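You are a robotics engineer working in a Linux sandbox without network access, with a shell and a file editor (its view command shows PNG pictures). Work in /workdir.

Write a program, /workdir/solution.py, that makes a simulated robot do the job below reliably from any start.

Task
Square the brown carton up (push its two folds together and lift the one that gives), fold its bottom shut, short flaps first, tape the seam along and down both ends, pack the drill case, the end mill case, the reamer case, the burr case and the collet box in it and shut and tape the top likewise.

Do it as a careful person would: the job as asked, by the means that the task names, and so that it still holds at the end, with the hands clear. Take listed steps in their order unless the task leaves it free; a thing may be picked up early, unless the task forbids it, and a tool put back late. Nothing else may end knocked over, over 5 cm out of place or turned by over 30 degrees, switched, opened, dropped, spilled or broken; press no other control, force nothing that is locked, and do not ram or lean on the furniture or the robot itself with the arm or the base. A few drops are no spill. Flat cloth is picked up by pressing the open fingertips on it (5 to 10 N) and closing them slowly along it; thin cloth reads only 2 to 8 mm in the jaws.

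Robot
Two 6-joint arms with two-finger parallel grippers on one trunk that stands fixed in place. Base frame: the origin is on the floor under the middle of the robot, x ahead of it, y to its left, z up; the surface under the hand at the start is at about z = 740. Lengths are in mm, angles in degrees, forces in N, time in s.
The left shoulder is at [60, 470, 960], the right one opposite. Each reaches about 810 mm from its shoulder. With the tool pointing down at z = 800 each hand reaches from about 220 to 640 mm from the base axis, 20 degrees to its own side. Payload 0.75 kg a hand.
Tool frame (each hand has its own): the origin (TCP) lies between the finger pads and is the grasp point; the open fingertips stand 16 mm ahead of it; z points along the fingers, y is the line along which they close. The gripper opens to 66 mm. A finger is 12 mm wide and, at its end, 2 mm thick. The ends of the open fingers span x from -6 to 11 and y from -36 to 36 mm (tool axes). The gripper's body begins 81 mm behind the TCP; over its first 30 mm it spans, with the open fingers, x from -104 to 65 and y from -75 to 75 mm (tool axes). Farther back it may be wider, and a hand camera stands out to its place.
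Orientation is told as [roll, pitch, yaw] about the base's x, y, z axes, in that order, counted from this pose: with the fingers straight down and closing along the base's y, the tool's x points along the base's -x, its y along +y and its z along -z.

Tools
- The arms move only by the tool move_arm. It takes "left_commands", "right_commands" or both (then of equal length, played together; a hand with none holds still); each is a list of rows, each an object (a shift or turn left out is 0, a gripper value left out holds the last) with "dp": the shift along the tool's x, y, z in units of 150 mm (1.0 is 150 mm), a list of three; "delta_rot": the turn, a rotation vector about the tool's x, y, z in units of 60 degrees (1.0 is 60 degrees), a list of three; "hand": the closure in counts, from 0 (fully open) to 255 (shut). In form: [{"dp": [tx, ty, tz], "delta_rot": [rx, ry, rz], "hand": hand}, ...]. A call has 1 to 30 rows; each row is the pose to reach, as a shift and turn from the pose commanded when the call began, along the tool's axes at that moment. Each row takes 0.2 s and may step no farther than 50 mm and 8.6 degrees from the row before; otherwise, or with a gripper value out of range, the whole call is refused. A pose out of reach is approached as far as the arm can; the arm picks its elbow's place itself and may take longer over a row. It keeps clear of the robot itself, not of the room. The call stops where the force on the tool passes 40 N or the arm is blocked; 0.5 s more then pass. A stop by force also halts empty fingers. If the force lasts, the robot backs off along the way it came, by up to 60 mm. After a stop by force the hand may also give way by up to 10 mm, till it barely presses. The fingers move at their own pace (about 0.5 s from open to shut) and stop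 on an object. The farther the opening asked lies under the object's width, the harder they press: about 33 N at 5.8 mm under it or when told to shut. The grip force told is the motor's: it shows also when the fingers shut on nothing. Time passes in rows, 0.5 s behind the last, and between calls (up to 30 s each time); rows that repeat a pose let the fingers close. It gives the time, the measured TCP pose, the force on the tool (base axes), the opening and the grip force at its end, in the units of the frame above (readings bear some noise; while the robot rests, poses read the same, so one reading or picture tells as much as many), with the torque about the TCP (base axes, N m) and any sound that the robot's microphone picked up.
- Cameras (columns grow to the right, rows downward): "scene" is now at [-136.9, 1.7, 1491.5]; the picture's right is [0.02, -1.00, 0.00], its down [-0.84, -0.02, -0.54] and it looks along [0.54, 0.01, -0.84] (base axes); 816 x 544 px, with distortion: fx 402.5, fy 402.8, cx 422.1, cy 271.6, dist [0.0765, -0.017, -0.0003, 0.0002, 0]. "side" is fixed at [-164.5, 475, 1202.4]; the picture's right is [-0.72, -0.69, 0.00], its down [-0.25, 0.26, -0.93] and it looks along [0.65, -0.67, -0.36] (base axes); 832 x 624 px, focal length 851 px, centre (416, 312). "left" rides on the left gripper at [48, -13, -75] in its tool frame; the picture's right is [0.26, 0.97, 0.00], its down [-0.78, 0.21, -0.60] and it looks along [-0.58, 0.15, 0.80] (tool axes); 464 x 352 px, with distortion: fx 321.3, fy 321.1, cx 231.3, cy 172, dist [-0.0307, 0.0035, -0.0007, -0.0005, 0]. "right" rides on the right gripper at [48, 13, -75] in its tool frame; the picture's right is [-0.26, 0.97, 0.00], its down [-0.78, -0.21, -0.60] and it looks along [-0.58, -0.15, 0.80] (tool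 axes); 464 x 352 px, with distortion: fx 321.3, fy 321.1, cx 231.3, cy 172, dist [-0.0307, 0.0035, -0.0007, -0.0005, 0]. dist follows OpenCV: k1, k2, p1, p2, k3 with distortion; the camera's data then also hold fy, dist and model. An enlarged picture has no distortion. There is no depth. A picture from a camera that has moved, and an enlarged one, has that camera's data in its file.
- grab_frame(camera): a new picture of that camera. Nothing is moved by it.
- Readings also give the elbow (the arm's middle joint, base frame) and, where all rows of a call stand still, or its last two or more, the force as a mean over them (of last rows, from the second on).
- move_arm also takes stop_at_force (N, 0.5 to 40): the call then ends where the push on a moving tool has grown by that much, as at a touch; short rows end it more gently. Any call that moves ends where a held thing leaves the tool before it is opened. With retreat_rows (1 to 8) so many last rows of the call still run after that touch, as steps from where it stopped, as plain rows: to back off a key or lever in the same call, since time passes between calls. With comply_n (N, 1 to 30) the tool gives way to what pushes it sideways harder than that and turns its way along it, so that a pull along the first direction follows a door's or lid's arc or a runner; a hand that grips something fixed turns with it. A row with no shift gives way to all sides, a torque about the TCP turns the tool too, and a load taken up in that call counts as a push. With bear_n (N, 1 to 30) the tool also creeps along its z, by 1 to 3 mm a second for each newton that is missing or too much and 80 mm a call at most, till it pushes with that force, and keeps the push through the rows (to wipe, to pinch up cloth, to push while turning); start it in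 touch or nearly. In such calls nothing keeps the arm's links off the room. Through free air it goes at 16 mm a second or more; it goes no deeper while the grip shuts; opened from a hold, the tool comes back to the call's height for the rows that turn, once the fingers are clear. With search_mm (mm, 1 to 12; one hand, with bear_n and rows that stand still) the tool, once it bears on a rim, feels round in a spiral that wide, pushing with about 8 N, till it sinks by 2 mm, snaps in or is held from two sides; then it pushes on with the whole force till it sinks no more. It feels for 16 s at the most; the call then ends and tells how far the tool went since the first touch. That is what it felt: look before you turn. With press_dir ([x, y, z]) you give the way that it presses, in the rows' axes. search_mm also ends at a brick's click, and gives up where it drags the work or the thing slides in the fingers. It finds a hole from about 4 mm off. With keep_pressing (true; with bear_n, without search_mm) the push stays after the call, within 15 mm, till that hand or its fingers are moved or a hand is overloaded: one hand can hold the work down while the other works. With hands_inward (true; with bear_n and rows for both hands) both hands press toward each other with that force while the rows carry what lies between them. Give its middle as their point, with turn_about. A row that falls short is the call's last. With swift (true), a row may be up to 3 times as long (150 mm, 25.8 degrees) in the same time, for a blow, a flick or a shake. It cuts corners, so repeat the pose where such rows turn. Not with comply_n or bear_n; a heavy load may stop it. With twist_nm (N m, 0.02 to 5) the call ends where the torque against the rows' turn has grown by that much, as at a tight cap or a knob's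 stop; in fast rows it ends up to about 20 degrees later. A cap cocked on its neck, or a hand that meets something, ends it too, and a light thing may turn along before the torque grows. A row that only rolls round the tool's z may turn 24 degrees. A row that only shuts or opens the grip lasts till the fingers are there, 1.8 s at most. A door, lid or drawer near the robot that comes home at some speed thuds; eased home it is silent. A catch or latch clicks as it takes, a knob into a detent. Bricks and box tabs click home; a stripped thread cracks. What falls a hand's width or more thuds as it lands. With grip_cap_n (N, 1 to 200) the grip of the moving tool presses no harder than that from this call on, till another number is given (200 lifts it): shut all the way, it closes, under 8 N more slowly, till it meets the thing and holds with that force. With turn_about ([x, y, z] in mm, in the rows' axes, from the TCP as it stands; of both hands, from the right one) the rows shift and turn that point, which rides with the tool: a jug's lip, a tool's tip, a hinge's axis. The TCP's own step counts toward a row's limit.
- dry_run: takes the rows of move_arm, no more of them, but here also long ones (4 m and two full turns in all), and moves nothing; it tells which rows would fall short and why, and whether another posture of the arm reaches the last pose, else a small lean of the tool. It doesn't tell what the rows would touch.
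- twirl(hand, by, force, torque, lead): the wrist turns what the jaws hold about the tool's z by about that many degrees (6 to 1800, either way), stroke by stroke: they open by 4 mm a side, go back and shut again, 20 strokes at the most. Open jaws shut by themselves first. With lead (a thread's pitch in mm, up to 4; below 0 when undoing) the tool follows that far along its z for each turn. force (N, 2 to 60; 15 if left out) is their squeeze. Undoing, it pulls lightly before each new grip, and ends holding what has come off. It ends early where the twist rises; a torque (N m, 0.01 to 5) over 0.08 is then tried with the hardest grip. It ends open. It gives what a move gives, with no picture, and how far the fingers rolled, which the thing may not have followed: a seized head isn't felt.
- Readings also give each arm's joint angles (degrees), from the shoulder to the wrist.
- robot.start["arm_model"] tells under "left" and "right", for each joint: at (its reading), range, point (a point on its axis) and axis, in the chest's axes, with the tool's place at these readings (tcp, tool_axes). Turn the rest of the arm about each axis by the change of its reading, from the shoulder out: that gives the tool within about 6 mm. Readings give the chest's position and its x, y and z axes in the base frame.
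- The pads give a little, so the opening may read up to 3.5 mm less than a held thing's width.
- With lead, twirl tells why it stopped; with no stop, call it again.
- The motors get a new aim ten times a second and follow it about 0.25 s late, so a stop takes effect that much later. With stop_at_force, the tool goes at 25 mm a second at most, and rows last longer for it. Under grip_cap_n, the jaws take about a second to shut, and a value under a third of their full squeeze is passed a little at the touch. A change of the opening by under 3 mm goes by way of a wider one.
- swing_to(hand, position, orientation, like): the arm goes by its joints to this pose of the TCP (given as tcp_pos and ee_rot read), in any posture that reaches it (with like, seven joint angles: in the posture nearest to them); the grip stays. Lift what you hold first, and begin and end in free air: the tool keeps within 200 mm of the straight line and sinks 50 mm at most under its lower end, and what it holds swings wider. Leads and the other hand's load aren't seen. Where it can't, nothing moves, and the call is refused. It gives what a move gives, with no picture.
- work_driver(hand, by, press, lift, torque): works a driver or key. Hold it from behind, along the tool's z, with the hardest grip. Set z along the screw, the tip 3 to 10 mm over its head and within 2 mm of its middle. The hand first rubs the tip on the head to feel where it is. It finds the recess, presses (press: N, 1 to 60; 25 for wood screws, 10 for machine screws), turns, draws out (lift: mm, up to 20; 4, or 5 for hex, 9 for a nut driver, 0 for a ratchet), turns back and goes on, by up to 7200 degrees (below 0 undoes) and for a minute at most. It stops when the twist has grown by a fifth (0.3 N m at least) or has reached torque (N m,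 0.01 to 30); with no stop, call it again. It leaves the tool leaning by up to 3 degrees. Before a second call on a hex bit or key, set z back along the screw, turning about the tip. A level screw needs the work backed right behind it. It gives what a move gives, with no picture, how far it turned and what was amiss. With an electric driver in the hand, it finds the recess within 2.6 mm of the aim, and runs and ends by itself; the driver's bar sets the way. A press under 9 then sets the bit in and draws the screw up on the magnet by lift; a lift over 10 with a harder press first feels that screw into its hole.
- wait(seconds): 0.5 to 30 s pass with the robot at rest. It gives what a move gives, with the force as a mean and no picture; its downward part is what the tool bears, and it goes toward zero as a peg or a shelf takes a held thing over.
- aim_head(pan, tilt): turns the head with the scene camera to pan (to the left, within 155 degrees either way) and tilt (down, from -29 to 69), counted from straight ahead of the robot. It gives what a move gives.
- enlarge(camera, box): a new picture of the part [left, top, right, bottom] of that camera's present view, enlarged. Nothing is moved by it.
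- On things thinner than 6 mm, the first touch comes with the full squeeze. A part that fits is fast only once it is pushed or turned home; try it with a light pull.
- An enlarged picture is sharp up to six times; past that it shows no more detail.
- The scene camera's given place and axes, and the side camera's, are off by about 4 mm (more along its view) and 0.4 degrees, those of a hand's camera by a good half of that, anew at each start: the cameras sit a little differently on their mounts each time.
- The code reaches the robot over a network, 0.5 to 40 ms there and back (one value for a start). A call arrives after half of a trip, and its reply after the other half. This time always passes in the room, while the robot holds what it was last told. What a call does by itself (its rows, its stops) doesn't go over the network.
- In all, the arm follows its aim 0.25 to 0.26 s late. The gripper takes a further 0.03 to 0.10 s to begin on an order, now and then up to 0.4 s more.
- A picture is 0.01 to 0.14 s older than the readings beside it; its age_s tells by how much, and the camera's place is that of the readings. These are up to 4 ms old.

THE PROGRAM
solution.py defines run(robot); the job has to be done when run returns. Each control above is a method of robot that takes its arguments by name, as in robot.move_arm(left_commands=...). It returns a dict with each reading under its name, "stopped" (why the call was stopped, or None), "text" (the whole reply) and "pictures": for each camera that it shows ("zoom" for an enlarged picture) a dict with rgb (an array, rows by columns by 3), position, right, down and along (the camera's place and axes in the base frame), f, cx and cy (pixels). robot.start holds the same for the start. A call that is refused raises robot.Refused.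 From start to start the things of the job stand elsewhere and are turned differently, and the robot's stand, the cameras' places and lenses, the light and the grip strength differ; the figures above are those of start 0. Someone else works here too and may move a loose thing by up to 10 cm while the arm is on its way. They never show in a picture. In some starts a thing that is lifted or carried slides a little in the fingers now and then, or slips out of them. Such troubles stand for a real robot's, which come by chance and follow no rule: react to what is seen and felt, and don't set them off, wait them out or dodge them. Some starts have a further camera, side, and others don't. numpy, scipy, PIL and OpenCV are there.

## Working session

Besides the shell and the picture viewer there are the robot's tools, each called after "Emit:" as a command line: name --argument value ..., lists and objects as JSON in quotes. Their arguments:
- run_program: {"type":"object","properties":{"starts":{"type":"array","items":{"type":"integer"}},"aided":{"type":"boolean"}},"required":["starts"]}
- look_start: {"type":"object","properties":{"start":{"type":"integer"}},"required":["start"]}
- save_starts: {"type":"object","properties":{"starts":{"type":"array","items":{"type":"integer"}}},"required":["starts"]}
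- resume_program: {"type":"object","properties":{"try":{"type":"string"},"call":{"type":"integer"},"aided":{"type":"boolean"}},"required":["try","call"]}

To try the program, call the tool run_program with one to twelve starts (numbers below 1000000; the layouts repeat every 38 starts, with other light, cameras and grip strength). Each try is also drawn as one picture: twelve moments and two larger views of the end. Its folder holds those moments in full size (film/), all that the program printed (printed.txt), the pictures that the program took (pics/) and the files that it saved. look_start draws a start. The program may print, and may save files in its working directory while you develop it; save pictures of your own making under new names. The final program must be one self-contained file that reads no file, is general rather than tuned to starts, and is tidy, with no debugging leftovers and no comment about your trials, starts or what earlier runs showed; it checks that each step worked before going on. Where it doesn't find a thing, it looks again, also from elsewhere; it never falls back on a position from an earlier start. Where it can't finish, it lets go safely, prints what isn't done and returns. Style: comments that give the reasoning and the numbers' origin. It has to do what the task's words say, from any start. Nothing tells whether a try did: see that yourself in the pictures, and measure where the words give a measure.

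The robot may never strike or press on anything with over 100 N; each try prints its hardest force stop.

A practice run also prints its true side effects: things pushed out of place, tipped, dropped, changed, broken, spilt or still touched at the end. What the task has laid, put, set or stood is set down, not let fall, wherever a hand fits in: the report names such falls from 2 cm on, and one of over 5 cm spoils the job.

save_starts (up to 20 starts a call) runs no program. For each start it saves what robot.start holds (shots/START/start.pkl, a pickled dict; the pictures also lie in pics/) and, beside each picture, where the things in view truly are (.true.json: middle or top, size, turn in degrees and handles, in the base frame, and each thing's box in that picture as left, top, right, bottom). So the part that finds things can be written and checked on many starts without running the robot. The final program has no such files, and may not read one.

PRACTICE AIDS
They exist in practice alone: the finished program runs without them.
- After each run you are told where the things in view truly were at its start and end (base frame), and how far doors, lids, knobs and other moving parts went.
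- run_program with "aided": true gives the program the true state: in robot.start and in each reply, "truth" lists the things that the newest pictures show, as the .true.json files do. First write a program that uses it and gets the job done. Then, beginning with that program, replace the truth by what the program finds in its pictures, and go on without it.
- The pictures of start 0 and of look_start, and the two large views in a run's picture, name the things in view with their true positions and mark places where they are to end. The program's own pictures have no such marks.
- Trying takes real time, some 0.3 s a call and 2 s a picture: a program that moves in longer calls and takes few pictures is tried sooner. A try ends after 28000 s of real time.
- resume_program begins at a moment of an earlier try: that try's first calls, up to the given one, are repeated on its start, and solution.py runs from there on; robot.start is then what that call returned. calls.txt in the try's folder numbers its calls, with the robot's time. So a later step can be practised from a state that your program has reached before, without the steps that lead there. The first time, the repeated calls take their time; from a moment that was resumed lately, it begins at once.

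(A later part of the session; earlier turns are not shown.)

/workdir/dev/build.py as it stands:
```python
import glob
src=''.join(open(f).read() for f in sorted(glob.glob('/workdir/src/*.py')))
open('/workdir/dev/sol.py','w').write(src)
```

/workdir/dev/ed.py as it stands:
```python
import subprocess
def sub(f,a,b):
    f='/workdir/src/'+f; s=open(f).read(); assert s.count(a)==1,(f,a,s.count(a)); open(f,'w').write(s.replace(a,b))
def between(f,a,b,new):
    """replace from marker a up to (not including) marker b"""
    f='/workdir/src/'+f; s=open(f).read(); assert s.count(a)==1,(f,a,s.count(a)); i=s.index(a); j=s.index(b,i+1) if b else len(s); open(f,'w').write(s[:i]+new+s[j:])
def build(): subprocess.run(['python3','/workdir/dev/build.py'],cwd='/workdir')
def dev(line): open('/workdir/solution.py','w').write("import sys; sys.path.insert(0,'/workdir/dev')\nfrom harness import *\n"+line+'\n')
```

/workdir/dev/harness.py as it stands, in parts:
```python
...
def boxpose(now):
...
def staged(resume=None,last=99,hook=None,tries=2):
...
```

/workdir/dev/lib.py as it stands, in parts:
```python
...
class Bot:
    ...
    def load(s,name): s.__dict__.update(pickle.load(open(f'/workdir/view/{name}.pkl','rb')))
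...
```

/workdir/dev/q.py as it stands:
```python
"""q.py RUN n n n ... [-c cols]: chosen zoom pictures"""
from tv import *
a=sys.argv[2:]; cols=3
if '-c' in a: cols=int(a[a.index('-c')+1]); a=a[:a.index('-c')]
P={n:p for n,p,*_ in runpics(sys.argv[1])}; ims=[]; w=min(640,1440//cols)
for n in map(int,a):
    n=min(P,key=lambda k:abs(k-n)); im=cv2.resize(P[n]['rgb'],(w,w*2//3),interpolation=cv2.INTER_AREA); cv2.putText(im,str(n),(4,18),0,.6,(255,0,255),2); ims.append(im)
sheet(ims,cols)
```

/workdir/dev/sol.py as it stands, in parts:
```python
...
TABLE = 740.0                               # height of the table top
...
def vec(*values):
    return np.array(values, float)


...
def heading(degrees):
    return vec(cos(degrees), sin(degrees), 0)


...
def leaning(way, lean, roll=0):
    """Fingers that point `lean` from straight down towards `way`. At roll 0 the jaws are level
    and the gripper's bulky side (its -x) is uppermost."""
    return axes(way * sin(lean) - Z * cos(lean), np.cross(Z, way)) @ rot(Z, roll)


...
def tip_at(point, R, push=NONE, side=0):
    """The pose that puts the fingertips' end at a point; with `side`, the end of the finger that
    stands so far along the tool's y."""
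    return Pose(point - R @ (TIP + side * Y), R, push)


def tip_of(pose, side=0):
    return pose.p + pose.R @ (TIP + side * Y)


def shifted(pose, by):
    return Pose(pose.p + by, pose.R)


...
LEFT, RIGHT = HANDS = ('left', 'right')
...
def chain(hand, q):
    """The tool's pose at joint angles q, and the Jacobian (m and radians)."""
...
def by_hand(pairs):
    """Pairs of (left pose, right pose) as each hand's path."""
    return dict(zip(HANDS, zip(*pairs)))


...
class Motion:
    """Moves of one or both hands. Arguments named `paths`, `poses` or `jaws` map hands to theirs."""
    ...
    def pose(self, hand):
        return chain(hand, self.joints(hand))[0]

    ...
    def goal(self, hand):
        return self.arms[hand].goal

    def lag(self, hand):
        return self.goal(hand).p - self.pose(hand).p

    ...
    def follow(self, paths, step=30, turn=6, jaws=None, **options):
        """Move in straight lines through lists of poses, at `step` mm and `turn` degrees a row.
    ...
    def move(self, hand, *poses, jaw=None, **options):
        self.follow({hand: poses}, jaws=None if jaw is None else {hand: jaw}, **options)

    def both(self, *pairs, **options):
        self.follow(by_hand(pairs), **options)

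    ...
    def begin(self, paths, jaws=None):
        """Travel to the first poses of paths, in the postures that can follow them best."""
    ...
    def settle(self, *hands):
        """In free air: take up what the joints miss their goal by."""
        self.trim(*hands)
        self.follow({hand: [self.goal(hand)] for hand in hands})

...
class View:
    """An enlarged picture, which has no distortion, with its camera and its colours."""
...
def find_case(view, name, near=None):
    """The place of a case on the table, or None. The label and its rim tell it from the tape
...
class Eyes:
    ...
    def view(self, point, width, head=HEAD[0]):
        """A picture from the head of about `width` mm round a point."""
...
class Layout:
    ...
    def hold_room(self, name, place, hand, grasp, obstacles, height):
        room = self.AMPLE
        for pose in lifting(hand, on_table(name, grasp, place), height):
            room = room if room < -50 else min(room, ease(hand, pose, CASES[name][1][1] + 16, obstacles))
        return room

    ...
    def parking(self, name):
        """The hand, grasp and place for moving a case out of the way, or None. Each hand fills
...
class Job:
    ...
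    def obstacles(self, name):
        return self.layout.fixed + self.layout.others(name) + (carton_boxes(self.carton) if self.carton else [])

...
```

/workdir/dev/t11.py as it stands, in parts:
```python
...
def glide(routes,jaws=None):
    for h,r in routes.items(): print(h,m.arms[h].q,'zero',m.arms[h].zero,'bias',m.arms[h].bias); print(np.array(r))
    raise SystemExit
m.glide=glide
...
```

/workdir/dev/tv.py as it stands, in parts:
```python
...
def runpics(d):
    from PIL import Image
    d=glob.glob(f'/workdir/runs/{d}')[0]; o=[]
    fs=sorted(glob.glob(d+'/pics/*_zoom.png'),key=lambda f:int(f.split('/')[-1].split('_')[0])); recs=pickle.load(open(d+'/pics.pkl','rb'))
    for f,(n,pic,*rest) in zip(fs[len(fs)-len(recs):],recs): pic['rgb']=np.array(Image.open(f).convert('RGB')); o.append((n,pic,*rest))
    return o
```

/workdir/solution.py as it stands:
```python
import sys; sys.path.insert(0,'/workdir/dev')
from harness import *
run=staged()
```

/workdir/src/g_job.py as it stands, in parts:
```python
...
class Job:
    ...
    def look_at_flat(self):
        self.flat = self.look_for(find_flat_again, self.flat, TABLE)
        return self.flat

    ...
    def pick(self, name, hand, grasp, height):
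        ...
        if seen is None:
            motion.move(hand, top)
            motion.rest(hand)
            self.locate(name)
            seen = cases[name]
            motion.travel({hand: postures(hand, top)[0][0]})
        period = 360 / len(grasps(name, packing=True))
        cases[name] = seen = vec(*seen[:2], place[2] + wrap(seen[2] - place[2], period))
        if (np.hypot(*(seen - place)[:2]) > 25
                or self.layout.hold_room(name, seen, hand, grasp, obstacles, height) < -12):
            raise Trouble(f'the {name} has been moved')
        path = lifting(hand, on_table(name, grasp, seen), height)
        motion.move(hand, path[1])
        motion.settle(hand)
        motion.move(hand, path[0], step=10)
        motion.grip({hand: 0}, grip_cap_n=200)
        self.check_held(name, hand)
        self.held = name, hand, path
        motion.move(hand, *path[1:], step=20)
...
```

```bash
cd /workdir/runs; cat > ../dev/l.sh <<'E'
#!/bin/bash
# l.sh RUN: short logs
for d in /workdir/runs/$1*; do echo "#### $(basename $d)"; cut -c1-${2:-190} $d/log.txt | awk '/^== .*(TROUBLE|FAILED)/{k=2;print;next} /^==/{k=0;printf "%s\n",$0;next} /^    /{if(k>0||ALL){print;k--};next} {print}' ALL=$3; done
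E
chmod +x ../dev/l.sh; ../dev/l.sh 062
```

```text
#### 062_start0
== [50] 0 look over the table t=119 cpu=18 heard 
  at clear_table:1585 > park:1576 > f:101 > pick:1535
Trying to make room: the burr case has been moved.
== [61] TROUBLE t=147 cpu=24 heard 
    [445.0, -277.0, 742.0] -82.0 0 bbf=0 btf=0 bw=178 ftf=0 ltf=0 lw=2 rbf=-0
    true [ 455.8 -351.3  746.3] yaw -81.9 up [1.  0.1 0. ] th 2.0 | seen [ 455.5 -349.5  -80.6]
  at clear_table:1585 > park:1576 > f:101 > pick:1535
Trying to make room: the burr case has been moved.
== [74] TROUBLE t=168 cpu=31 heard 
    [445.0, -277.0, 742.0] -82.0 0 bbf=0 btf=0 bw=178 fbf=0 ftf=0 ltf=0 lw=2 rbf=-0
    true [ 455.8 -351.3  746.3] yaw -81.9 up [1.  0.1 0. ] th 2.0 | seen [ 455.5 -349.5  -80.6]
  at clear_table:1585 > park:1576 > f:101 > pick:1535
Trying to make room: the burr case has been moved.
== [87] TROUBLE t=189 cpu=37 heard 
    [445.0, -277.0, 742.0] -82.0 0 bbf=0 bw=178 fbf=0 ftf=0 lbf=0 ltf=0 lw=2 rbf=-0
    true [ 455.8 -351.3  746.3] yaw -82.0 up [1.  0.1 0. ] th 2.0 | seen [ 455.5 -349.5  -80.6]
== [88] FAILED t=189 cpu=38 heard 
    [445.0, -277.0, 742.0] -82.0 0 bbf=0 bw=178 fbf=0 ftf=0 lbf=0 ltf=0 lw=2 rbf=-0
    true [ 455.8 -351.3  746.3] yaw -82.0 up [1.  0.1 0. ] th 2.0 | seen [ 455.5 -349.5  -80.6]
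#### 062_start20
== [50] 0 look over the table t=120 cpu=18 heard 
  [66] picked burr case left (np.float64(180.0), np.float64(0.0), np.float64(0.0), np.float64(0.0)) [326.9 141.3  48.9] true [322.0, 144.0, 750.0] w 35.1
  [83] picked reamer case left (np.float64(0.0), np.float64(0.0), np.float64(0.0), np.float64(0.0)) [480.   58.6  26. ] true [476.0, 65.0, 753.0] w 25.2
== [92] 1 make room t=206 cpu=34 heard 
== [108] 2 lay the flat carton ready t=252 cpu=36 heard 
  [118] NOTE  stopped in row 3 (right hand): the arm was blocked (hand on something outside); the commanded pose i
  at square_up:1646 > both:381 > follow:375 > send:351 > act:294
Trying to square the carton up: stopped in row 3 (right hand): the arm was blocked (hand on something outside); the commanded pose is now the measured one.
== [119] TROUBLE t=275 cpu=38 heard 
    [400.0, -124.0, 778.0] -90.0 21 bbf=0 btf=0 bw=178 fbf=0.1 ftf=0.2 lbf=0 ltf=0 lw=2 rbf=-0
    true [ 400.3 -192.5  810. ] yaw -90.1 up [ 1. -0. -0.] th 2.0 | seen [ 386.2 -226.7  -92.6]
  [135] NOTE  stopped in row 3 (right hand): the arm was blocked (hand on something outside); the commanded pose i
  at square_up:1646 > both:381 > follow:375 > send:351 > act:294
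Trying to square the carton up: stopped in row 3 (right hand): the arm was blocked (hand on something outside); the commanded pose is now the measured one.
== [136] TROUBLE t=308 cpu=40 heard 
    [408.0, -111.0, 778.0] -87.0 22 bbf=0.4 btf=0.4 bw=178 fbf=0 ftf=0 lbf=0.2 ltf=0.2 lw=2 rbf=-0.1
    true [ 411.9 -179.   810. ] yaw -86.8 up [1.  0.1 0. ] th 2.0 | seen [ 399.3 -211.1  -89.7]
  at square_up:1657
Trying to square the carton up: the carton has not stayed square.
== [161] TROUBLE t=358 cpu=44 heard 
    [408.0, -120.0, 742.0] -86.0 0 btf=0.6 bw=178
    true [ 412.5 -195.   746.5] yaw -86.6 up [1.  0.1 0. ] th 2.0 | seen [ 420.6 -205.4  -84.8   96.5]
== [162] FAILED t=358 cpu=44 heard 
    [408.0, -120.0, 742.0] -86.0 0 btf=0.6 bw=178
    true [ 412.5 -195.   746.5] yaw -86.6 up [1.  0.1 0. ] th 2.0 | seen [ 420.6 -205.4  -84.8   96.5]
```

```bash
cd /workdir/dev; python3 q.py 062_start20 108 114 119 136 161 -c 3; cp ../view/s.png ../view/s2.png; python3 q.py 062_start0 56 60 61 -c 3; grep -n "" ../runs/062_start20/calls.txt | sed -n 112,120p | cut -c1-220
```

```text
112:112 262.4 s enlarge
113:113 263.9 s move_arm
114:114 264.6 s move_arm
115:115 266.1 s move_arm
116:116 267.6 s move_arm
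117:117 274.4 s move_arm
118:118 275.4 s move_arm
119:119 275.4 s enlarge
120:120 277.7 s move_arm
```

View /workdir/view/s2.png

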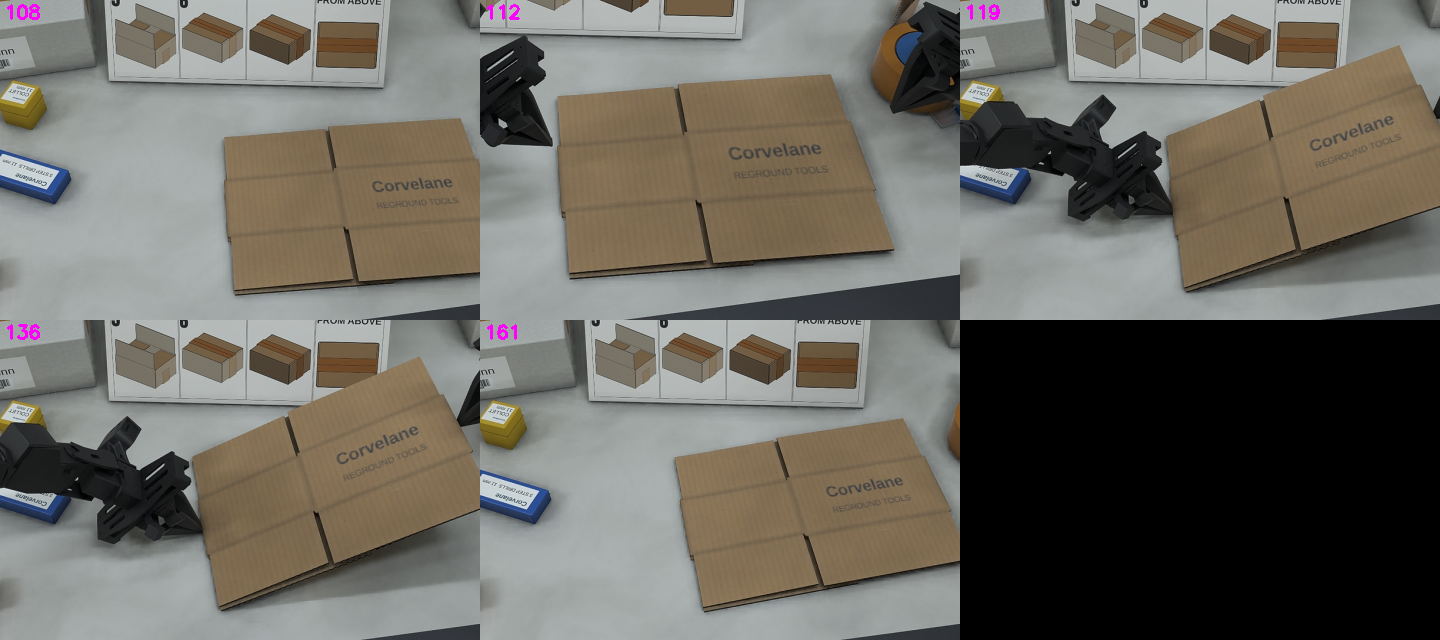

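View /workdir/view/s.png

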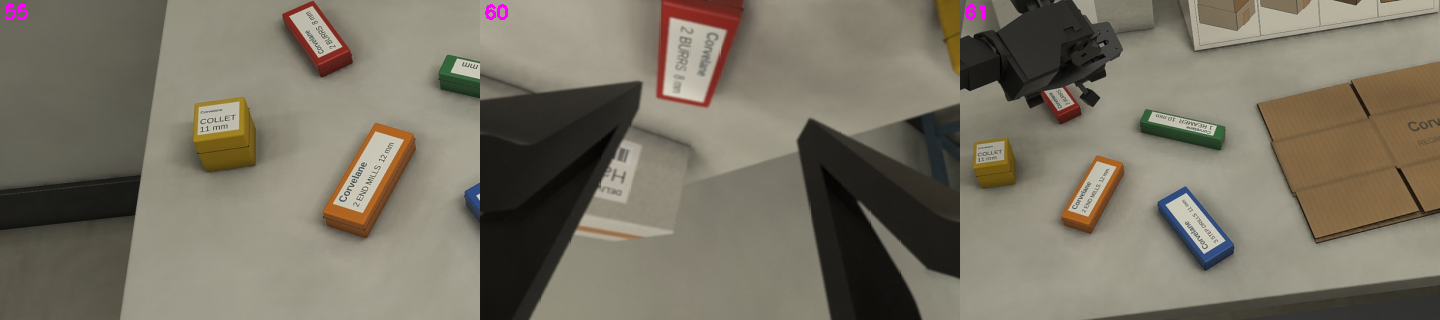

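```bash
cd /workdir/dev; cat >> harness.py <<'E'
def sqlog(spy,job):
    m=job.motion; follow=Motion.follow
    def f(self,paths,**k):
        if k.get('step',30)>10: return follow(self,paths,**k)
        for row in zip(*paths.values()):
            follow(self,{h:[p] for h,p in zip(paths,row)},**k); job.eyes.view(vec(*job.flat[:2],780),620); b=boxpose(spy.now); c=spy.now.get('brown carton',{})
            print(f'[{spy.n}] th',b and b[2],'front',c.get('centre'),c.get('yaw'),c.get('tilt'),'tips',*[tip_of(m.pose(h)) for h in HANDS],'lag',*[m.lag(h) for h in HANDS],'F',*[np.array(m.reading[h+'_ft_force']) for h in HANDS],'%.0f'%np.linalg.norm(m.goal(RIGHT).push[:3]))
    Motion.follow=f
E
python3 - <<'E'
from ed import *
dev("run=staged('062_start20/ck2.pkl',3,sqlog,0)")
E
cat > t22.py <<'E'
from tv import *
job=pickle.load(open('../runs/062_start0/ck0.pkl','rb'))[2]; job.motion.robot=None
n,pic,now,q=[p for p in runpics('062_start0') if p[0]==60][0]
v=View(pic); q=q[LEFT]+job.motion.arms[LEFT].zero; true,read=(chain(LEFT,a)[0] for a in (q,q-job.motion.arms[LEFT].zero)); turn=true.R@read.R.T
v.position,v.frame=true.p+turn@(v.position-read.p),turn@v.frame
name='burr case'; s=find_case(v,name,vec(*job.layout.cases[name][:2],TABLE)); print(s,job.layout.cases[name],now.get(name))
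mv=job.layout.parking(name); print(mv)
for p in (s,job.layout.cases[name]): print(job.layout.hold_room(name,p,mv[0],mv[1],job.obstacles(name),100), job.layout.hold_room(name,p+(0,0,180),mv[0],mv[1],job.obstacles(name),100))
E
python3 t22.py
```

```text
[595.1 133.5  27.1] [593.2 132.   27.1] {'name': 'burr case', 'centre': [599.0, 130.0, 750.0], 'size': [85.0, 36.0, 20.0], 'yaw': 26.0, 'tilt': 0, 'foot_top_z': [740.0, 760.0]}
('left', Grasp(turn=0, lean=40, sideways=np.float64(0.0), ahead=0), array([590., 220., 270.]))
8 -206.96767578370122
8 -205.88969905252236
```

Emit:
resume_program --try "062_start20" --call 108 --aided true

```text
start 20: the program ran to its end; ended at 282 s after 29 calls; force stops 0; side effects: none; picture: runs/063_start20/film.png
truly, at the start (base frame, mm): brown carton middle [437.0, -156.0, 742.0], turned -130.0 degrees; drill case middle [482.0, 215.0, 751.0], turned 62.0 degrees; brown carton inside top [405.0, -129.0, 818.0], turned -130.0 degrees; end mill case middle [334.0, 293.0, 752.0], turned 94.0 degrees; reamer case middle [476.0, 65.0, 753.0], turned -154.0 degrees; burr case middle [322.0, 144.0, 750.0], turned -131.0 degrees; collet box middle [603.0, 226.0, 764.0], turned 64.0 degrees; brown carton left bottom flap middle [390.0, -84.0, 748.0], turned to 0.0 degrees (shut 90.0, open 0.0); brown carton front bottom flap middle [371.0, -100.0, 742.0], turned to 0.0 degrees (shut 90.0, open 0.0); brown carton left wall middle [453.0, -137.0, 748.0], turned to 2.0 degrees (shut 90.0, open 0.0); brown carton back bottom flap middle [274.0, -215.0, 751.0], turned to 0.0 degrees (shut 90.0, open 0.0); brown carton right bottom flap middle [261.0, -237.0, 744.0], turned to -0.0 degrees (shut 90.0, open 0.0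); brown carton back wall middle [340.0, -271.0, 751.0], turned to 178.0 degrees (shut 90.0, open 0.0); brown carton left top flap middle [516.0, -190.0, 748.0], turned to 0.0 degrees (shut 90.0, open 0.0); brown carton front top flap middle [503.0, -211.0, 742.0], turned to 0.0 degrees (shut 90.0, open 0.0); brown carton back top flap middle [406.0, -326.0, 751.0], turned to 0.0 degrees (shut 90.0, open 0.0)
truly, at the end (base frame, mm): brown carton middle [411.0, -112.0, 742.0], turned -92.0 degrees; drill case middle [482.0, 215.0, 751.0], turned 62.0 degrees; brown carton inside top [369.0, -111.0, 819.0], turned -92.0 degrees; end mill case middle [334.0, 293.0, 752.0], turned 94.0 degrees; reamer case middle [509.0, 346.0, 753.0], turned 91.0 degrees; burr case middle [567.0, 347.0, 750.0], turned 91.0 degrees; collet box middle [603.0, 226.0, 764.0], turned 64.0 degrees; brown carton left wall middle [412.0, -87.0, 748.0], turned to 2.0 degrees (shut 90.0, open 0.0); brown carton left top flap middle [494.0, -90.0, 748.0], turned to 0.3 degrees (shut 90.0, open 0.0); brown carton left bottom flap middle [329.0, -85.0, 748.0], turned to 0.3 degrees (shut 90.0, open 0.0); brown carton front top flap middle [497.0, -115.0, 742.0], turned to -0.0 degrees (shut 90.0, open 0.0); brown carton front bottom flap middle [325.0, -110.0, 742.0], turned to 0.0 degrees (shut 90.0, open 0.0); brown carton right wall middle [406.0, -288.0, 744.0], turned to 2.0 degrees (shut 90.0, open 0.0); brown carton back wall middle [407.0, -262.0, 751.0], turned to 178.0 degrees (shut 90.0, open 0.0); brown carton right bottom flap middle [323.0, -285.0, 744.0], turned to -0.1 degrees (shut 90.0, open 0.0); brown carton back top flap middle [493.0, -265.0, 751.0], turned to 0.5 degrees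 (shut 90.0, open 0.0)
truly, parts that move: brown carton left bottom flap turns from 90 (shut) to 0 (open) degrees: 0 at the start, 0 to 0.3 on the way, 0.3 at the end; brown carton front bottom flap turns from 90 (shut) to 0 (open) degrees: 0 at the start, 0 to 0.1 on the way, 0 at the end; brown carton left wall turns from 90 (shut) to 0 (open) degrees: 2 at the start, 2 to 2 on the way, 2 at the end; brown carton back bottom flap turns from 90 (shut) to 0 (open) degrees: 0 at the start, 0 to 0.5 on the way, 0.5 at the end; brown carton right bottom flap turns from 90 (shut) to 0 (open) degrees: -0 at the start, -0.5 to -0 on the way, -0.1 at the end; brown carton back wall turns from 90 (shut) to 0 (open) degrees: 178 at the start, 178 to 178 on the way, 178 at the end; brown carton left top flap turns from 90 (shut) to 0 (open) degrees: 0 at the start, 0 to 0.3 on the way, 0.3 at the end; brown carton front top flap turns from 90 (shut) to 0 (open) degrees: 0 at the start, 0 to 0.1 on the way, -0 at the end
```

```bash
cd /workdir/dev; cut -c1-250 ../runs/063*/log.txt
```

```text
[116] th 2.0 front [388.0, -147.0, 742.0] -92.0 0 tips [390.4 -40.5 739.9] [ 378.4 -411.4  747.3] lag [-0.1 -1.   1.1] [ 1.4 -1.9  0.8] F [-4.9  4.3  2.8] [-3.7  0.5  2.5] 0
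[118] th 2.0 front [387.0, -137.0, 742.0] -92.0 0 tips [391.7 -40.4 740.5] [ 378.3 -389.9  745.5] lag [-1.4 -1.1  0.5] [ 2.1 -1.5  2.5] F [-4.7  5.1  3.4] [ 3.1 -2.8 -2.6] 0
[120] th 2.0 front [387.0, -135.0, 742.0] -92.0 0 tips [393.7 -38.9 738.5] [ 377.3 -388.1  745.6] lag [-3.4 -2.6  2.4] [ 3.1 -3.1  3.2] F [-3.   8.6  6. ] [ 4.1 -7.3 -0.2] 6
[122] th 2.0 front [387.0, -135.0, 743.0] -92.0 1 tips [395.  -38.4 738.7] [ 376.5 -387.6  748.8] lag [-4.6 -3.1  2.3] [ 3.8 -3.5  2.7] F [-1.4 12.5  5.3] [  2.8 -12.   -5. ] 12
[124] th 2.0 front [387.0, -134.0, 744.0] -92.0 1 tips [395.8 -38.  738.8] [ 377.4 -386.8  752.8] lag [-5.4 -3.5  2.1] [ 3.  -3.9  3.9] F [ 1.  11.9  5. ] [  2.7 -14.   -4.8] 14
[126] th 2.0 front [387.0, -133.0, 748.0] -92.0 4 tips [395.7 -37.4 738. ] [ 378.  -385.7  767.2] lag [-5.4 -4.   2.9] [ 2.5 -3.3  2.4] F [ 0.  12.5  4.9] [  3.8 -14.6  -3.2] 14
[128] th 2.0 front [387.0, -133.0, 755.0] -92.0 7 tips [395.7 -37.4 738.3] [ 378.9 -383.   790.8] lag [-5.4 -4.   2.6] [1.9 0.7 4. ] F [-1.  12.5  5.6] [  3.9 -14.2  -3.8] 12
[130] th 2.0 front [389.0, -126.0, 765.0] -92.0 13 tips [403.1 -32.1 738. ] [ 381.3 -370.8  827.1] lag [-12.6  -9.4   2.9] [0.1 6.6 2.5] F [2.7 6.1 5.4] [ -1.4 -12.2  -1.2] 8
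[132] th 2.0 front [396.0, -119.0, 774.0] -91.0 19 tips [408.3 -28.4 738.4] [ 390.2 -357.2  857.6] lag [-17.7 -13.1   2.5] [-7.6 19.3  0.7] F [ 0.6 11.1  9.1] [ -0.8 -17.5   2.5] 6
[134] th 2.0 front [406.0, -107.0, 780.0] -92.0 23 tips [419.2 -18.7 737.8] [ 398.5 -339.1  879.6] lag [-28.4 -22.9   3. ] [-14.5  34.2  -0.4] F [ 0.3 17.4 12.8] [ -0.9 -24.3   8. ] 5
  [135] NOTE  stopped in row 3 (right hand): the arm was blocked; the commanded pose is now the measured one
  at square_up:1646 > both:381 > f:129 > follow:375 > send:351
Trying to square the carton up: stopped in row 3 (right hand): the arm was blocked; the commanded pose is now the measured one.
== [136] TROUBLE t=281 cpu=4 heard 
    [411.0, -113.0, 760.0] -92.0 5 bbf=0.5 btf=0.5 bw=178 fbf=-0 ftf=-0 lbf=0.3 ltf=0.3 lw=2 rbf=-0.5
    true [ 409.  -188.5  758. ] yaw -91.6 up [ 1. -0.  0.] th 2.0 | seen [ 385.1 -226.4  -91.6]
== [137] FAILED t=281 cpu=5 heard 
    [411.0, -112.0, 742.0] -92.0 0 bbf=0.5 btf=0.5 bw=178 fbf=0 ftf=-0 lbf=0.3 ltf=0.3 lw=2 rbf=-0.1
    true [ 409.  -187.3  746.3] yaw -91.6 up [ 1. -0.  0.] th 2.0 | seen [ 385.1 -226.4  -91.6]
```

```bash
cd /workdir/dev; cat > x1.py <<'E'
from harness import *
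def trials(L):
  def hook(spy,job):
    m=job.motion; first=True
    for ll,lh,rl,rh in L:
        place=job.look_at_flat(); way=heading(place[2]); mid=vec(*place[:2],TABLE)
        def P(zl,zr,gap,F=0,dl=0,dr=0,up=0):
            return (tip_at(mid-(177+gap[0])*way+zl*Z,leaning(way,ll,-90),F*way-dl*Z),tip_at(mid+(177+gap[1])*way+zr*Z,leaning(-way,rl,90),-F*way-dr*Z+up*Z))
        if first: m.begin(by_hand([P(80,80,(10,15))]),{LEFT:0,RIGHT:0}); first=False
        m.both(P(20,20,(10,15))); m.settle(*HANDS)
        m.both(P(2,2,(10,15),0,3,3),step=5)
        z=[tip_of(m.pose(h))[2]-TABLE for h in HANDS]
        zl,zr=z[0]+lh,z[1]+rh; d=(2*(lh==0),1.5*(rh==0))
        m.both(P(zl,zr,(10,15),0,*d)); m.both(P(zl,zr,(6,-2),0,*d),step=5)
        for h,zz,hh in zip(HANDS,(zl,zr),(lh,rh)):
            if hh: m.move(h,shifted(m.goal(h),(zz+TABLE-tip_of(m.pose(h))[2])*Z))
        off=[m.goal(h).p[2]-p.p[2] for h,p in zip(HANDS,P(zl,zr,(6,-2)))]; zl+=off[0]; zr+=off[1]
        out=[]
        for F in (5,10,14,18,22,26):
            m.both(P(zl,zr,(6,-2),F,*d),step=8); job.eyes.view(mid,620); b=boxpose(spy.now)
            out.append('%d:%.1f/%d(%.1f,%.1f)'%(F,b[2],spy.now.get('brown carton',{}).get('tilt',-1),*[tip_of(m.pose(h))[2]-TABLE-zz for h,zz in zip(HANDS,z)]))
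            if b[2]>7: break
        print((ll,lh,rl,rh),np.array(z),*out)
        m.both(P(zl,zr,(10,12)),step=8); m.both(P(70,70,(15,20)))
    raise SystemExit
  return hook
E
python3 - <<'E'
from ed import *
dev("from x1 import *\nrun=staged('062_start20/ck2.pkl',2,trials([(40,0,35,0),(40,0,35,3),(40,0,35,6),(25,0,35,0),(25,0,35,3),(25,0,35,6),(25,0,50,0),(40,0,50,0),(25,0,20,0)]),0)")
sub('g_job.py',"""        if (np.hypot(*(seen - place)[:2]) > 25
                or self.layout.hold_room(name, seen, hand, grasp, obstacles, height) < -12):
""","""        if np.hypot(*(seen - place)[:2]) > 20:
""")
build()
E
sed -i 's/    raise SystemExit/    return/' x1.py
```

```text
(no output)
```

Emit:
resume_program --try "062_start20" --call 108 --aided true

```text
start 20: the program ran to its end; ended at 386 s after 129 calls; force stops 1, the hardest at 46 N; side effects: pk gun is still touched; picture: runs/064_start20/film.png
truly, at the start (base frame, mm): brown carton middle [437.0, -156.0, 742.0], turned -130.0 degrees; drill case middle [482.0, 215.0, 751.0], turned 62.0 degrees; brown carton inside top [405.0, -129.0, 818.0], turned -130.0 degrees; end mill case middle [334.0, 293.0, 752.0], turned 94.0 degrees; reamer case middle [476.0, 65.0, 753.0], turned -154.0 degrees; burr case middle [322.0, 144.0, 750.0], turned -131.0 degrees; collet box middle [603.0, 226.0, 764.0], turned 64.0 degrees; brown carton left bottom flap middle [390.0, -84.0, 748.0], turned to 0.0 degrees (shut 90.0, open 0.0); brown carton front bottom flap middle [371.0, -100.0, 742.0], turned to 0.0 degrees (shut 90.0, open 0.0); brown carton left wall middle [453.0, -137.0, 748.0], turned to 2.0 degrees (shut 90.0, open 0.0); brown carton back bottom flap middle [274.0,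 -215.0, 751.0], turned to 0.0 degrees (shut 90.0, open 0.0); brown carton right bottom flap middle [261.0, -237.0, 744.0], turned to -0.0 degrees (shut 90.0, open 0.0); brown carton back wall middle [340.0, -271.0, 751.0], turned to 178.0 degrees (shut 90.0, open 0.0); brown carton left top flap middle [516.0, -190.0, 748.0], turned to 0.0 degrees (shut 90.0, open 0.0); brown carton front top flap middle [503.0, -211.0, 742.0], turned to 0.0 degrees (shut 90.0, open 0.0); brown carton back top flap middle [406.0, -326.0, 751.0], turned to 0.0 degrees (shut 90.0, open 0.0)
truly, at the end (base frame, mm): brown carton middle [358.0, -144.0, 742.0], turned -84.0 degrees; drill case middle [482.0, 215.0, 751.0], turned 62.0 degrees; brown carton inside top [316.0, -149.0, 818.0], turned -84.0 degrees; end mill case middle [334.0, 293.0, 752.0], turned 94.0 degrees; reamer case middle [509.0, 346.0, 753.0], turned 91.0 degrees; burr case middle [567.0, 347.0, 750.0], turned 91.0 degrees; collet box middle [603.0, 226.0, 764.0], turned 64.0 degrees; brown carton left wall middle [355.0, -119.0, 748.0], turned to 2.0 degrees (shut 90.0, open 0.0); brown carton right wall middle [376.0, -319.0, 744.0], turned to 2.0 degrees (shut 90.0, open 0.0); blue tape gun middle [456.0, -526.0, 769.0], turned 13.0 degrees; brown carton left bottom flap middle [273.0, -128.0, 748.0], turned to 0.0 degrees (shut 90.0, open 0.0); brown carton left top flap middle [437.0, -111.0, 748.0], turned to 0.0 degrees (shut 90.0, open 0.0); brown carton back wall middle [373.0, -294.0, 751.0], turned to 178.0 degrees (shut 90.0, open 0.0); brown carton front bottom flap middle [272.0, -153.0, 742.0], turned to 0.1 degrees (shut 90.0, open 0.0); brown carton front top flap middle [444.0, -136.0, 742.0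], turned to 0.2 degrees (shut 90.0, open 0.0); brown carton back top flap middle [459.0, -285.0, 751.0], turned to 0.0 degrees (shut 90.0, open 0.0)
truly, parts that move: brown carton left bottom flap turns from 90 (shut) to 0 (open) degrees: 0 at the start, 0 to 0 on the way, 0 at the end; brown carton front bottom flap turns from 90 (shut) to 0 (open) degrees: 0 at the start, 0 to 0.1 on the way, 0.1 at the end; brown carton left wall turns from 90 (shut) to 0 (open) degrees: 2 at the start, 2 to 3.2 on the way, 2 at the end; brown carton back bottom flap turns from 90 (shut) to 0 (open) degrees: 0 at the start, 0 to 0 on the way, 0 at the end; brown carton right bottom flap turns from 90 (shut) to 0 (open) degrees: -0 at the start, -0 to -0 on the way, -0 at the end; brown carton back wall turns from 90 (shut) to 0 (open) degrees: 178 at the start, 176.8 to 178 on the way, 178 at the end; brown carton left top flap turns from 90 (shut) to 0 (open) degrees: 0 at the start, 0 to 0 on the way, 0 at the end; brown carton front top flap turns from 90 (shut) to 0 (open) degrees: 0 at the start, 0 to 0.2 on the way, 0.2 at the end
```

```bash
cd /workdir/dev; cut -c1-250 ../runs/064*/log.txt
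```

```text
(40, 0, 35, 0) [-1.7  1.4] 5:2.0/0(0.2,0.1) 10:2.0/0(-0.3,0.3) 14:2.0/0(-0.0,0.3) 18:2.0/0(0.2,0.9) 22:2.0/0(0.5,1.0) 26:2.0/0(-0.7,1.4)
(40, 0, 35, 3) [-1.2  0.9] 5:2.0/0(-0.0,3.1) 10:2.0/0(-0.4,3.8) 14:2.0/0(-0.2,4.0) 18:2.0/0(0.1,4.5) 22:2.0/0(0.4,5.2) 26:2.0/0(-0.4,5.3)
(40, 0, 35, 6) [-1.   1.4] 5:2.0/0(-1.2,6.6) 10:2.0/0(-0.4,6.6) 14:2.0/0(-1.3,7.4) 18:2.2/0(-0.9,7.6) 22:2.3/0(-0.6,8.2) 26:2.6/0(-0.1,9.2)
(25, 0, 35, 0) [-2.   1.3] 5:2.0/0(0.0,0.2) 10:2.0/0(0.1,0.7) 14:2.0/0(0.6,0.8) 18:2.0/0(0.1,1.1) 22:2.0/0(0.5,1.9) 26:2.0/0(-0.4,1.7)
(25, 0, 35, 3) [0.1 1.1] 5:2.0/0(-0.5,3.5) 10:2.0/0(-0.4,4.3) 14:2.0/0(0.2,4.3) 18:2.0/0(0.4,5.0) 22:2.0/1(0.4,5.0) 26:2.0/1(0.4,5.8)
(25, 0, 35, 6) [-2.   1.1] 5:2.0/0(0.0,6.9) 10:2.0/0(0.8,7.7) 14:2.2/0(0.2,7.9) 18:2.6/0(0.9,9.2) 22:3.1/0(0.3,9.8) 26:3.2/0(0.1,10.5)
  [237] NOTE  stopped in row 1 (right hand): the force on the tool passed its limit at 46 N (the readings are from
Traceback (most recent call last):
  File "/workdir/dev/harness.py", line 41, in run
    try: fn(spy)
         ~~^^^^^
  File "/workdir/dev/harness.py", line 58, in run
    if hook: hook(spy,job)
             ~~~~^^^^^^^^^
  File "/workdir/dev/x1.py", line 10, in hook
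    m.both(P(20,20,(10,15))); m.settle(*HANDS)
                              ~~~~~~~~^^^^^^^^
  File "/workdir/dev/sol.py", line 485, in settle
    self.follow({hand: [self.goal(hand)] for hand in hands})
    ~~~~~~~~~~~^^^^^^^^^^^^^^^^^^^^^^^^^^^^^^^^^^^^^^^^^^^^^
  File "/workdir/dev/sol.py", line 375, in follow
    self.send(rows, jaws, **options)
    ~~~~~~~~~^^^^^^^^^^^^^^^^^^^^^^^
  File "/workdir/dev/sol.py", line 351, in send
    self.act('move_arm', loose, **arguments, **options)
    ~~~~~~~~^^^^^^^^^^^^^^^^^^^^^^^^^^^^^^^^^^^^^^^^^^^
  File "/workdir/dev/sol.py", line 294, in act
    raise Trouble(reply['stopped'])
sol.Trouble: stopped in row 1 (right hand): the force on the tool passed its limit at 46 N (the readings are from after the stop); the commanded pose is now the measured one
```

```bash
cd /workdir/dev; cat > x1.py <<'E'
from harness import *
def trials(L):
  def hook(spy,job):
    m=job.motion; first=True
    for ll,rl,rh,F in L:
        place=job.look_at_flat(); way=heading(place[2]); mid=vec(*place[:2],TABLE)
        def P(zl,zr,gap,F=0,dl=0,dr=0):
            return (tip_at(mid-(177+gap[0])*way+zl*Z,leaning(way,ll,-90),F*way-dl*Z),tip_at(mid+(177+gap[1])*way+zr*Z,leaning(-way,rl,90),-F*way-dr*Z+F*(zr-3)/350*Z))
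        if first: m.begin(by_hand([P(80,80,(10,15))]),{LEFT:0,RIGHT:0}); first=False
        m.both(P(20,20,(4,15))); m.settle(*HANDS)
        m.both(P(2,2,(4,15),0,3,3),step=5)
        z=[tip_of(m.pose(h))[2]-TABLE for h in HANDS]
        zl,zr=z[0],z[1]+rh
        m.both(P(zl,zr,(4,10),0,2))
        zr+=z[1]+rh-(tip_of(m.pose(RIGHT))[2]-TABLE)
        m.both(P(zl,zr,(0,3),0,2),P(zl,zr,(0,0),5,2),step=5)
        h0=tip_of(m.pose(RIGHT))[2]-TABLE-z[1]; out=[]
        for up in (3,25):
            m.both(P(zl,zr+up,(0,0),F,3),step=5); job.eyes.view(mid,620); b=boxpose(spy.now)
            out.append('%.1f/%d(%.1f)'%(b[2],spy.now.get('brown carton',{}).get('tilt',-1),tip_of(m.pose(RIGHT))[2]-TABLE-z[1]))
        print((ll,rl,rh,F),np.array(z),'h0 %.1f'%h0,*out,place)
        m.both(P(zl,zr,(0,0),4,2),P(zl,zr,(10,12)),step=8); m.both(P(70,70,(15,20)))
  return hook
E
python3 - <<'E'
from ed import *
dev("from x1 import *\nrun=staged('062_start20/ck2.pkl',2,trials([(25,35,h,F) for h in (4,6,8,10) for F in (14,22)]+[(25,15,1,22),(25,22,4,22),(25,22,8,22),(32,35,6,22),(20,35,6,14),(25,35,12,22)]),0)")
E
```

```text
(no output)
```

Emit:
resume_program --try "062_start20" --call 108 --aided true

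```text
start 20: the program ran to its end; ended at 341 s after 66 calls; force stops 1, the hardest at 40 N; side effects: none; picture: runs/065_start20/film.png
truly, at the start (base frame, mm): brown carton middle [437.0, -156.0, 742.0], turned -130.0 degrees; drill case middle [482.0, 215.0, 751.0], turned 62.0 degrees; brown carton inside top [405.0, -129.0, 818.0], turned -130.0 degrees; end mill case middle [334.0, 293.0, 752.0], turned 94.0 degrees; reamer case middle [476.0, 65.0, 753.0], turned -154.0 degrees; burr case middle [322.0, 144.0, 750.0], turned -131.0 degrees; collet box middle [603.0, 226.0, 764.0], turned 64.0 degrees; brown carton left bottom flap middle [390.0, -84.0, 748.0], turned to 0.0 degrees (shut 90.0, open 0.0); brown carton front bottom flap middle [371.0, -100.0, 742.0], turned to 0.0 degrees (shut 90.0, open 0.0); brown carton left wall middle [453.0, -137.0, 748.0], turned to 2.0 degrees (shut 90.0, open 0.0); brown carton back bottom flap middle [274.0, -215.0, 751.0], turned to 0.0 degrees (shut 90.0, open 0.0); brown carton right bottom flap middle [261.0, -237.0, 744.0], turned to -0.0 degrees (shut 90.0, open 0.0); brown carton back wall middle [340.0, -271.0, 751.0], turned to 178.0 degrees (shut 90.0, open 0.0); brown carton left top flap middle [516.0, -190.0, 748.0], turned to 0.0 degrees (shut 90.0, open 0.0); brown carton front top flap middle [503.0, -211.0, 742.0], turned to 0.0 degrees (shut 90.0, open 0.0); brown carton back top flap middle [406.0, -326.0, 751.0], turned to 0.0 degrees (shut 90.0, open 0.0)
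truly, at the end (base frame, mm): brown carton middle [385.0, -168.0, 742.0], turned -85.0 degrees; drill case middle [482.0, 215.0, 751.0], turned 62.0 degrees; brown carton inside top [343.0, -171.0, 818.0], turned -85.0 degrees; end mill case middle [334.0, 293.0, 752.0], turned 94.0 degrees; reamer case middle [509.0, 346.0, 753.0], turned 91.0 degrees; burr case middle [567.0, 347.0, 750.0], turned 91.0 degrees; collet box middle [603.0, 226.0, 764.0], turned 64.0 degrees; brown carton left wall middle [383.0, -142.0, 748.0], turned to 2.0 degrees (shut 90.0, open 0.0); blue tape gun middle [461.0, -531.0, 769.0], turned 15.0 degrees; brown carton right wall middle [399.0, -342.0, 744.0], turned to 2.0 degrees (shut 90.0, open 0.0); brown carton left bottom flap middle [301.0, -149.0, 748.0], turned to 0.0 degrees (shut 90.0, open 0.0); brown carton left top flap middle [465.0, -136.0, 748.0], turned to 0.0 degrees (shut 90.0, open 0.0); brown carton back wall middle [397.0, -317.0, 751.0], turned to 178.0 degrees (shut 90.0, open 0.0); brown carton front bottom flap middle [299.0, -175.0, 742.0], turned to 0.1 degrees (shut 90.0, open 0.0); brown carton front top flap middle [471.0, -161.0, 742.0], turned to 0.1 degrees (shut 90.0, open 0.0); brown carton right bottom flap middle [317.0, -349.0, 744.0], turned to -0.1 degrees (shut 90.0, open 0.0)
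truly, parts that move: brown carton left bottom flap turns from 90 (shut) to 0 (open) degrees: 0 at the start, 0 to 0 on the way, 0 at the end; brown carton front bottom flap turns from 90 (shut) to 0 (open) degrees: 0 at the start, 0 to 0.1 on the way, 0.1 at the end; brown carton left wall turns from 90 (shut) to 0 (open) degrees: 2 at the start, 2 to 13.5 on the way, 2 at the end; brown carton back bottom flap turns from 90 (shut) to 0 (open) degrees: 0 at the start, 0 to 0.1 on the way, 0.1 at the end; brown carton right bottom flap turns from 90 (shut) to 0 (open) degrees: -0 at the start, -0.1 to -0 on the way, -0.1 at the end; brown carton back wall turns from 90 (shut) to 0 (open) degrees: 178 at the start, 166.5 to 178 on the way, 178 at the end; brown carton left top flap turns from 90 (shut) to 0 (open) degrees: 0 at the start, 0 to 0 on the way, 0 at the end; brown carton front top flap turns from 90 (shut) to 0 (open) degrees: 0 at the start, 0 to 0.1 on the way, 0.1 at the end
```

```bash
cd /workdir/dev; cut -c1-250 ../runs/065*/log.txt
```

```text
(25, 35, 4, 14) [-1.1  1.1] h0 4.1 2.0/0(7.2) 2.0/4(31.5) [ 385.3 -226.5  -91.7]
(25, 35, 4, 22) [-0.3  1. ] h0 4.8 2.0/1(8.7) 2.0/5(33.2) [ 386.2 -226.3  -91.2]
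(25, 35, 6, 14) [-2.6  0.9] h0 7.1 2.9/0(10.3) 12.1/0(33.7) [ 388.4 -228.9  -90.6]
(25, 35, 6, 22) [1.6 1.6] h0 6.3 3.8/0(11.7) 13.5/0(36.4) [ 388.7 -232.5  -89.6]
(25, 35, 8, 14) [-1.5  2.1] h0 8.2 2.0/0(12.4) 2.0/4(36.0) [ 388.7 -234.1  -88.1]
  [174] NOTE  stopped in row 4 (right hand): the force on the tool passed its limit at 40 N (the readings are from
Traceback (most recent call last):
  File "/workdir/dev/harness.py", line 41, in run
    try: fn(spy)
         ~~^^^^^
  File "/workdir/dev/harness.py", line 58, in run
    if hook: hook(spy,job)
             ~~~~^^^^^^^^^
  File "/workdir/dev/x1.py", line 11, in hook
    m.both(P(2,2,(4,15),0,3,3),step=5)
    ~~~~~~^^^^^^^^^^^^^^^^^^^^^^^^^^^^
  File "/workdir/dev/sol.py", line 381, in both
    self.follow(by_hand(pairs), **options)
    ~~~~~~~~~~~^^^^^^^^^^^^^^^^^^^^^^^^^^^
  File "/workdir/dev/sol.py", line 375, in follow
    self.send(rows, jaws, **options)
    ~~~~~~~~~^^^^^^^^^^^^^^^^^^^^^^^
  File "/workdir/dev/sol.py", line 351, in send
    self.act('move_arm', loose, **arguments, **options)
    ~~~~~~~~^^^^^^^^^^^^^^^^^^^^^^^^^^^^^^^^^^^^^^^^^^^
  File "/workdir/dev/sol.py", line 294, in act
    raise Trouble(reply['stopped'])
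sol.Trouble: stopped in row 4 (right hand): the force on the tool passed its limit at 40 N (the readings are from after the stop); the commanded pose is now the measured one
```

```bash
cd /workdir/dev; sed -i 's/(0,3),0,2),P(zl,zr,(0,0),5,2)/(5,3),0,2),P(zl,zr,(5,-5),5,2)/; s/P(zl,zr+up,(0,0),F,3)/P(zl,zr+up,(5,-5),F,3)/; s/P(zl,zr,(0,0),4,2),P(zl,zr,(10,12))/P(zl,zr,(5,-5),4,2),P(zl,zr,(12,6))/; s/(4,15)/(5,11)/g; s/(4,10)/(5,10)/' x1.py; python3 - <<'E'
from ed import *
dev("from x1 import *\nrun=staged('062_start20/ck2.pkl',2,trials([(25,35,8,22),(25,35,10,22),(25,15,1,24),(25,22,4,24),(25,22,7,24),(25,22,9,24),(32,35,7,22),(18,35,8,14),(25,35,12,24),(25,35,4,28),(40,35,6.5,22),(25,35,9,28)]),0)")
E
```

```text
(no output)
```

Emit:
resume_program --try "062_start20" --call 108 --aided true

```text
start 20: the program ran to its end; ended at 366 s after 78 calls; force stops 1, the hardest at 44 N; side effects: pk gun is still touched; picture: runs/066_start20/film.png
truly, at the start (base frame, mm): brown carton middle [437.0, -156.0, 742.0], turned -130.0 degrees; drill case middle [482.0, 215.0, 751.0], turned 62.0 degrees; brown carton inside top [405.0, -129.0, 818.0], turned -130.0 degrees; end mill case middle [334.0, 293.0, 752.0], turned 94.0 degrees; reamer case middle [476.0, 65.0, 753.0], turned -154.0 degrees; burr case middle [322.0, 144.0, 750.0], turned -131.0 degrees; collet box middle [603.0, 226.0, 764.0], turned 64.0 degrees; brown carton left bottom flap middle [390.0, -84.0, 748.0], turned to 0.0 degrees (shut 90.0, open 0.0); brown carton front bottom flap middle [371.0, -100.0, 742.0], turned to 0.0 degrees (shut 90.0, open 0.0); brown carton left wall middle [453.0, -137.0, 748.0], turned to 2.0 degrees (shut 90.0, open 0.0); brown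 carton back bottom flap middle [274.0, -215.0, 751.0], turned to 0.0 degrees (shut 90.0, open 0.0); brown carton right bottom flap middle [261.0, -237.0, 744.0], turned to -0.0 degrees (shut 90.0, open 0.0); brown carton back wall middle [340.0, -271.0, 751.0], turned to 178.0 degrees (shut 90.0, open 0.0); brown carton left top flap middle [516.0, -190.0, 748.0], turned to 0.0 degrees (shut 90.0, open 0.0); brown carton front top flap middle [503.0, -211.0, 742.0], turned to 0.0 degrees (shut 90.0, open 0.0); brown carton back top flap middle [406.0, -326.0, 751.0], turned to 0.0 degrees (shut 90.0, open 0.0)
truly, at the end (base frame, mm): brown carton middle [357.0, -186.0, 742.0], turned -74.0 degrees; drill case middle [482.0, 215.0, 751.0], turned 62.0 degrees; brown carton inside top [317.0, -198.0, 818.0], turned -74.0 degrees; end mill case middle [334.0, 293.0, 752.0], turned 94.0 degrees; reamer case middle [509.0, 346.0, 753.0], turned 91.0 degrees; burr case middle [567.0, 347.0, 750.0], turned 91.0 degrees; collet box middle [603.0, 226.0, 764.0], turned 64.0 degrees; blue tape gun middle [460.0, -538.0, 771.0], turned 7.0 degrees; brown carton left wall middle [350.0, -162.0, 748.0], turned to 2.0 degrees (shut 90.0, open 0.0); brown carton right wall middle [405.0, -355.0, 744.0], turned to 2.0 degrees (shut 90.0, open 0.0); brown carton left bottom flap middle [271.0, -184.0, 748.0], turned to 0.0 degrees (shut 90.0, open 0.0); brown carton left top flap middle [430.0, -139.0, 748.0], turned to 0.0 degrees (shut 90.0, open 0.0); brown carton back wall middle [398.0, -330.0, 751.0], turned to 178.0 degrees (shut 90.0, open 0.0); brown carton front bottom flap middle [274.0, -210.0, 742.0], turned to 0.2 degrees (shut 90.0, open 0.0); brown carton back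 top flap middle [481.0, -307.0, 751.0], turned to 0.0 degrees (shut 90.0, open 0.0); brown carton front top flap middle [440.0, -162.0, 742.0], turned to 0.1 degrees (shut 90.0, open 0.0)
truly, parts that move: brown carton left bottom flap turns from 90 (shut) to 0 (open) degrees: 0 at the start, 0 to 0 on the way, 0 at the end; brown carton front bottom flap turns from 90 (shut) to 0 (open) degrees: 0 at the start, 0 to 0.2 on the way, 0.2 at the end; brown carton left wall turns from 90 (shut) to 0 (open) degrees: 2 at the start, 2 to 13.8 on the way, 2 at the end; brown carton back bottom flap turns from 90 (shut) to 0 (open) degrees: 0 at the start, 0 to 0 on the way, 0 at the end; brown carton right bottom flap turns from 90 (shut) to 0 (open) degrees: -0 at the start, -0 to -0 on the way, -0 at the end; brown carton back wall turns from 90 (shut) to 0 (open) degrees: 178 at the start, 166.2 to 178 on the way, 178 at the end; brown carton left top flap turns from 90 (shut) to 0 (open) degrees: 0 at the start, 0 to 0 on the way, 0 at the end; brown carton front top flap turns from 90 (shut) to 0 (open) degrees: 0 at the start, 0 to 0.1 on the way, 0.1 at the end
```

```bash
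cd /workdir/dev; cut -c1-250 ../runs/066*/log.txt | grep -v '^  [ F]'
```

```text
(25, 35, 8, 22) [-2.   1.1] h0 9.0 4.2/0(14.2) 13.8/0(38.6) [ 385.3 -226.5  -91.7]
(25, 35, 10, 22) [0.3 1.1] h0 11.7 2.0/2(18.4) 2.0/2(40.0) [ 388.  -223.4  -91.9]
(25, 15, 1, 24) [-2.5  0.2] h0 0.2 2.0/0(3.5) 2.0/4(26.0) [ 384.  -259.2  -79.5]
(25, 22, 4, 24) [-0.1  0.8] h0 2.8 4.2/0(8.1) 13.5/0(32.3) [ 383.1 -256.7  -80.2]
(25, 22, 7, 24) [-0.3  1. ] h0 8.1 4.2/0(13.3) 13.8/0(37.5) [ 379.7 -252.2  -79.5]
(25, 22, 9, 24) [-0.7  0.6] h0 11.7 2.0/0(16.1) 2.0/0(37.3) [ 377.  -248.5  -78.5]
  [186] NOTE  stopped in row 4 (right hand): the force on the tool passed its limit at 44 N (the readings are from
Traceback (most recent call last):
sol.Trouble: stopped in row 4 (right hand): the force on the tool passed its limit at 44 N (the readings are from after the stop); the commanded pose is now the measured one
```

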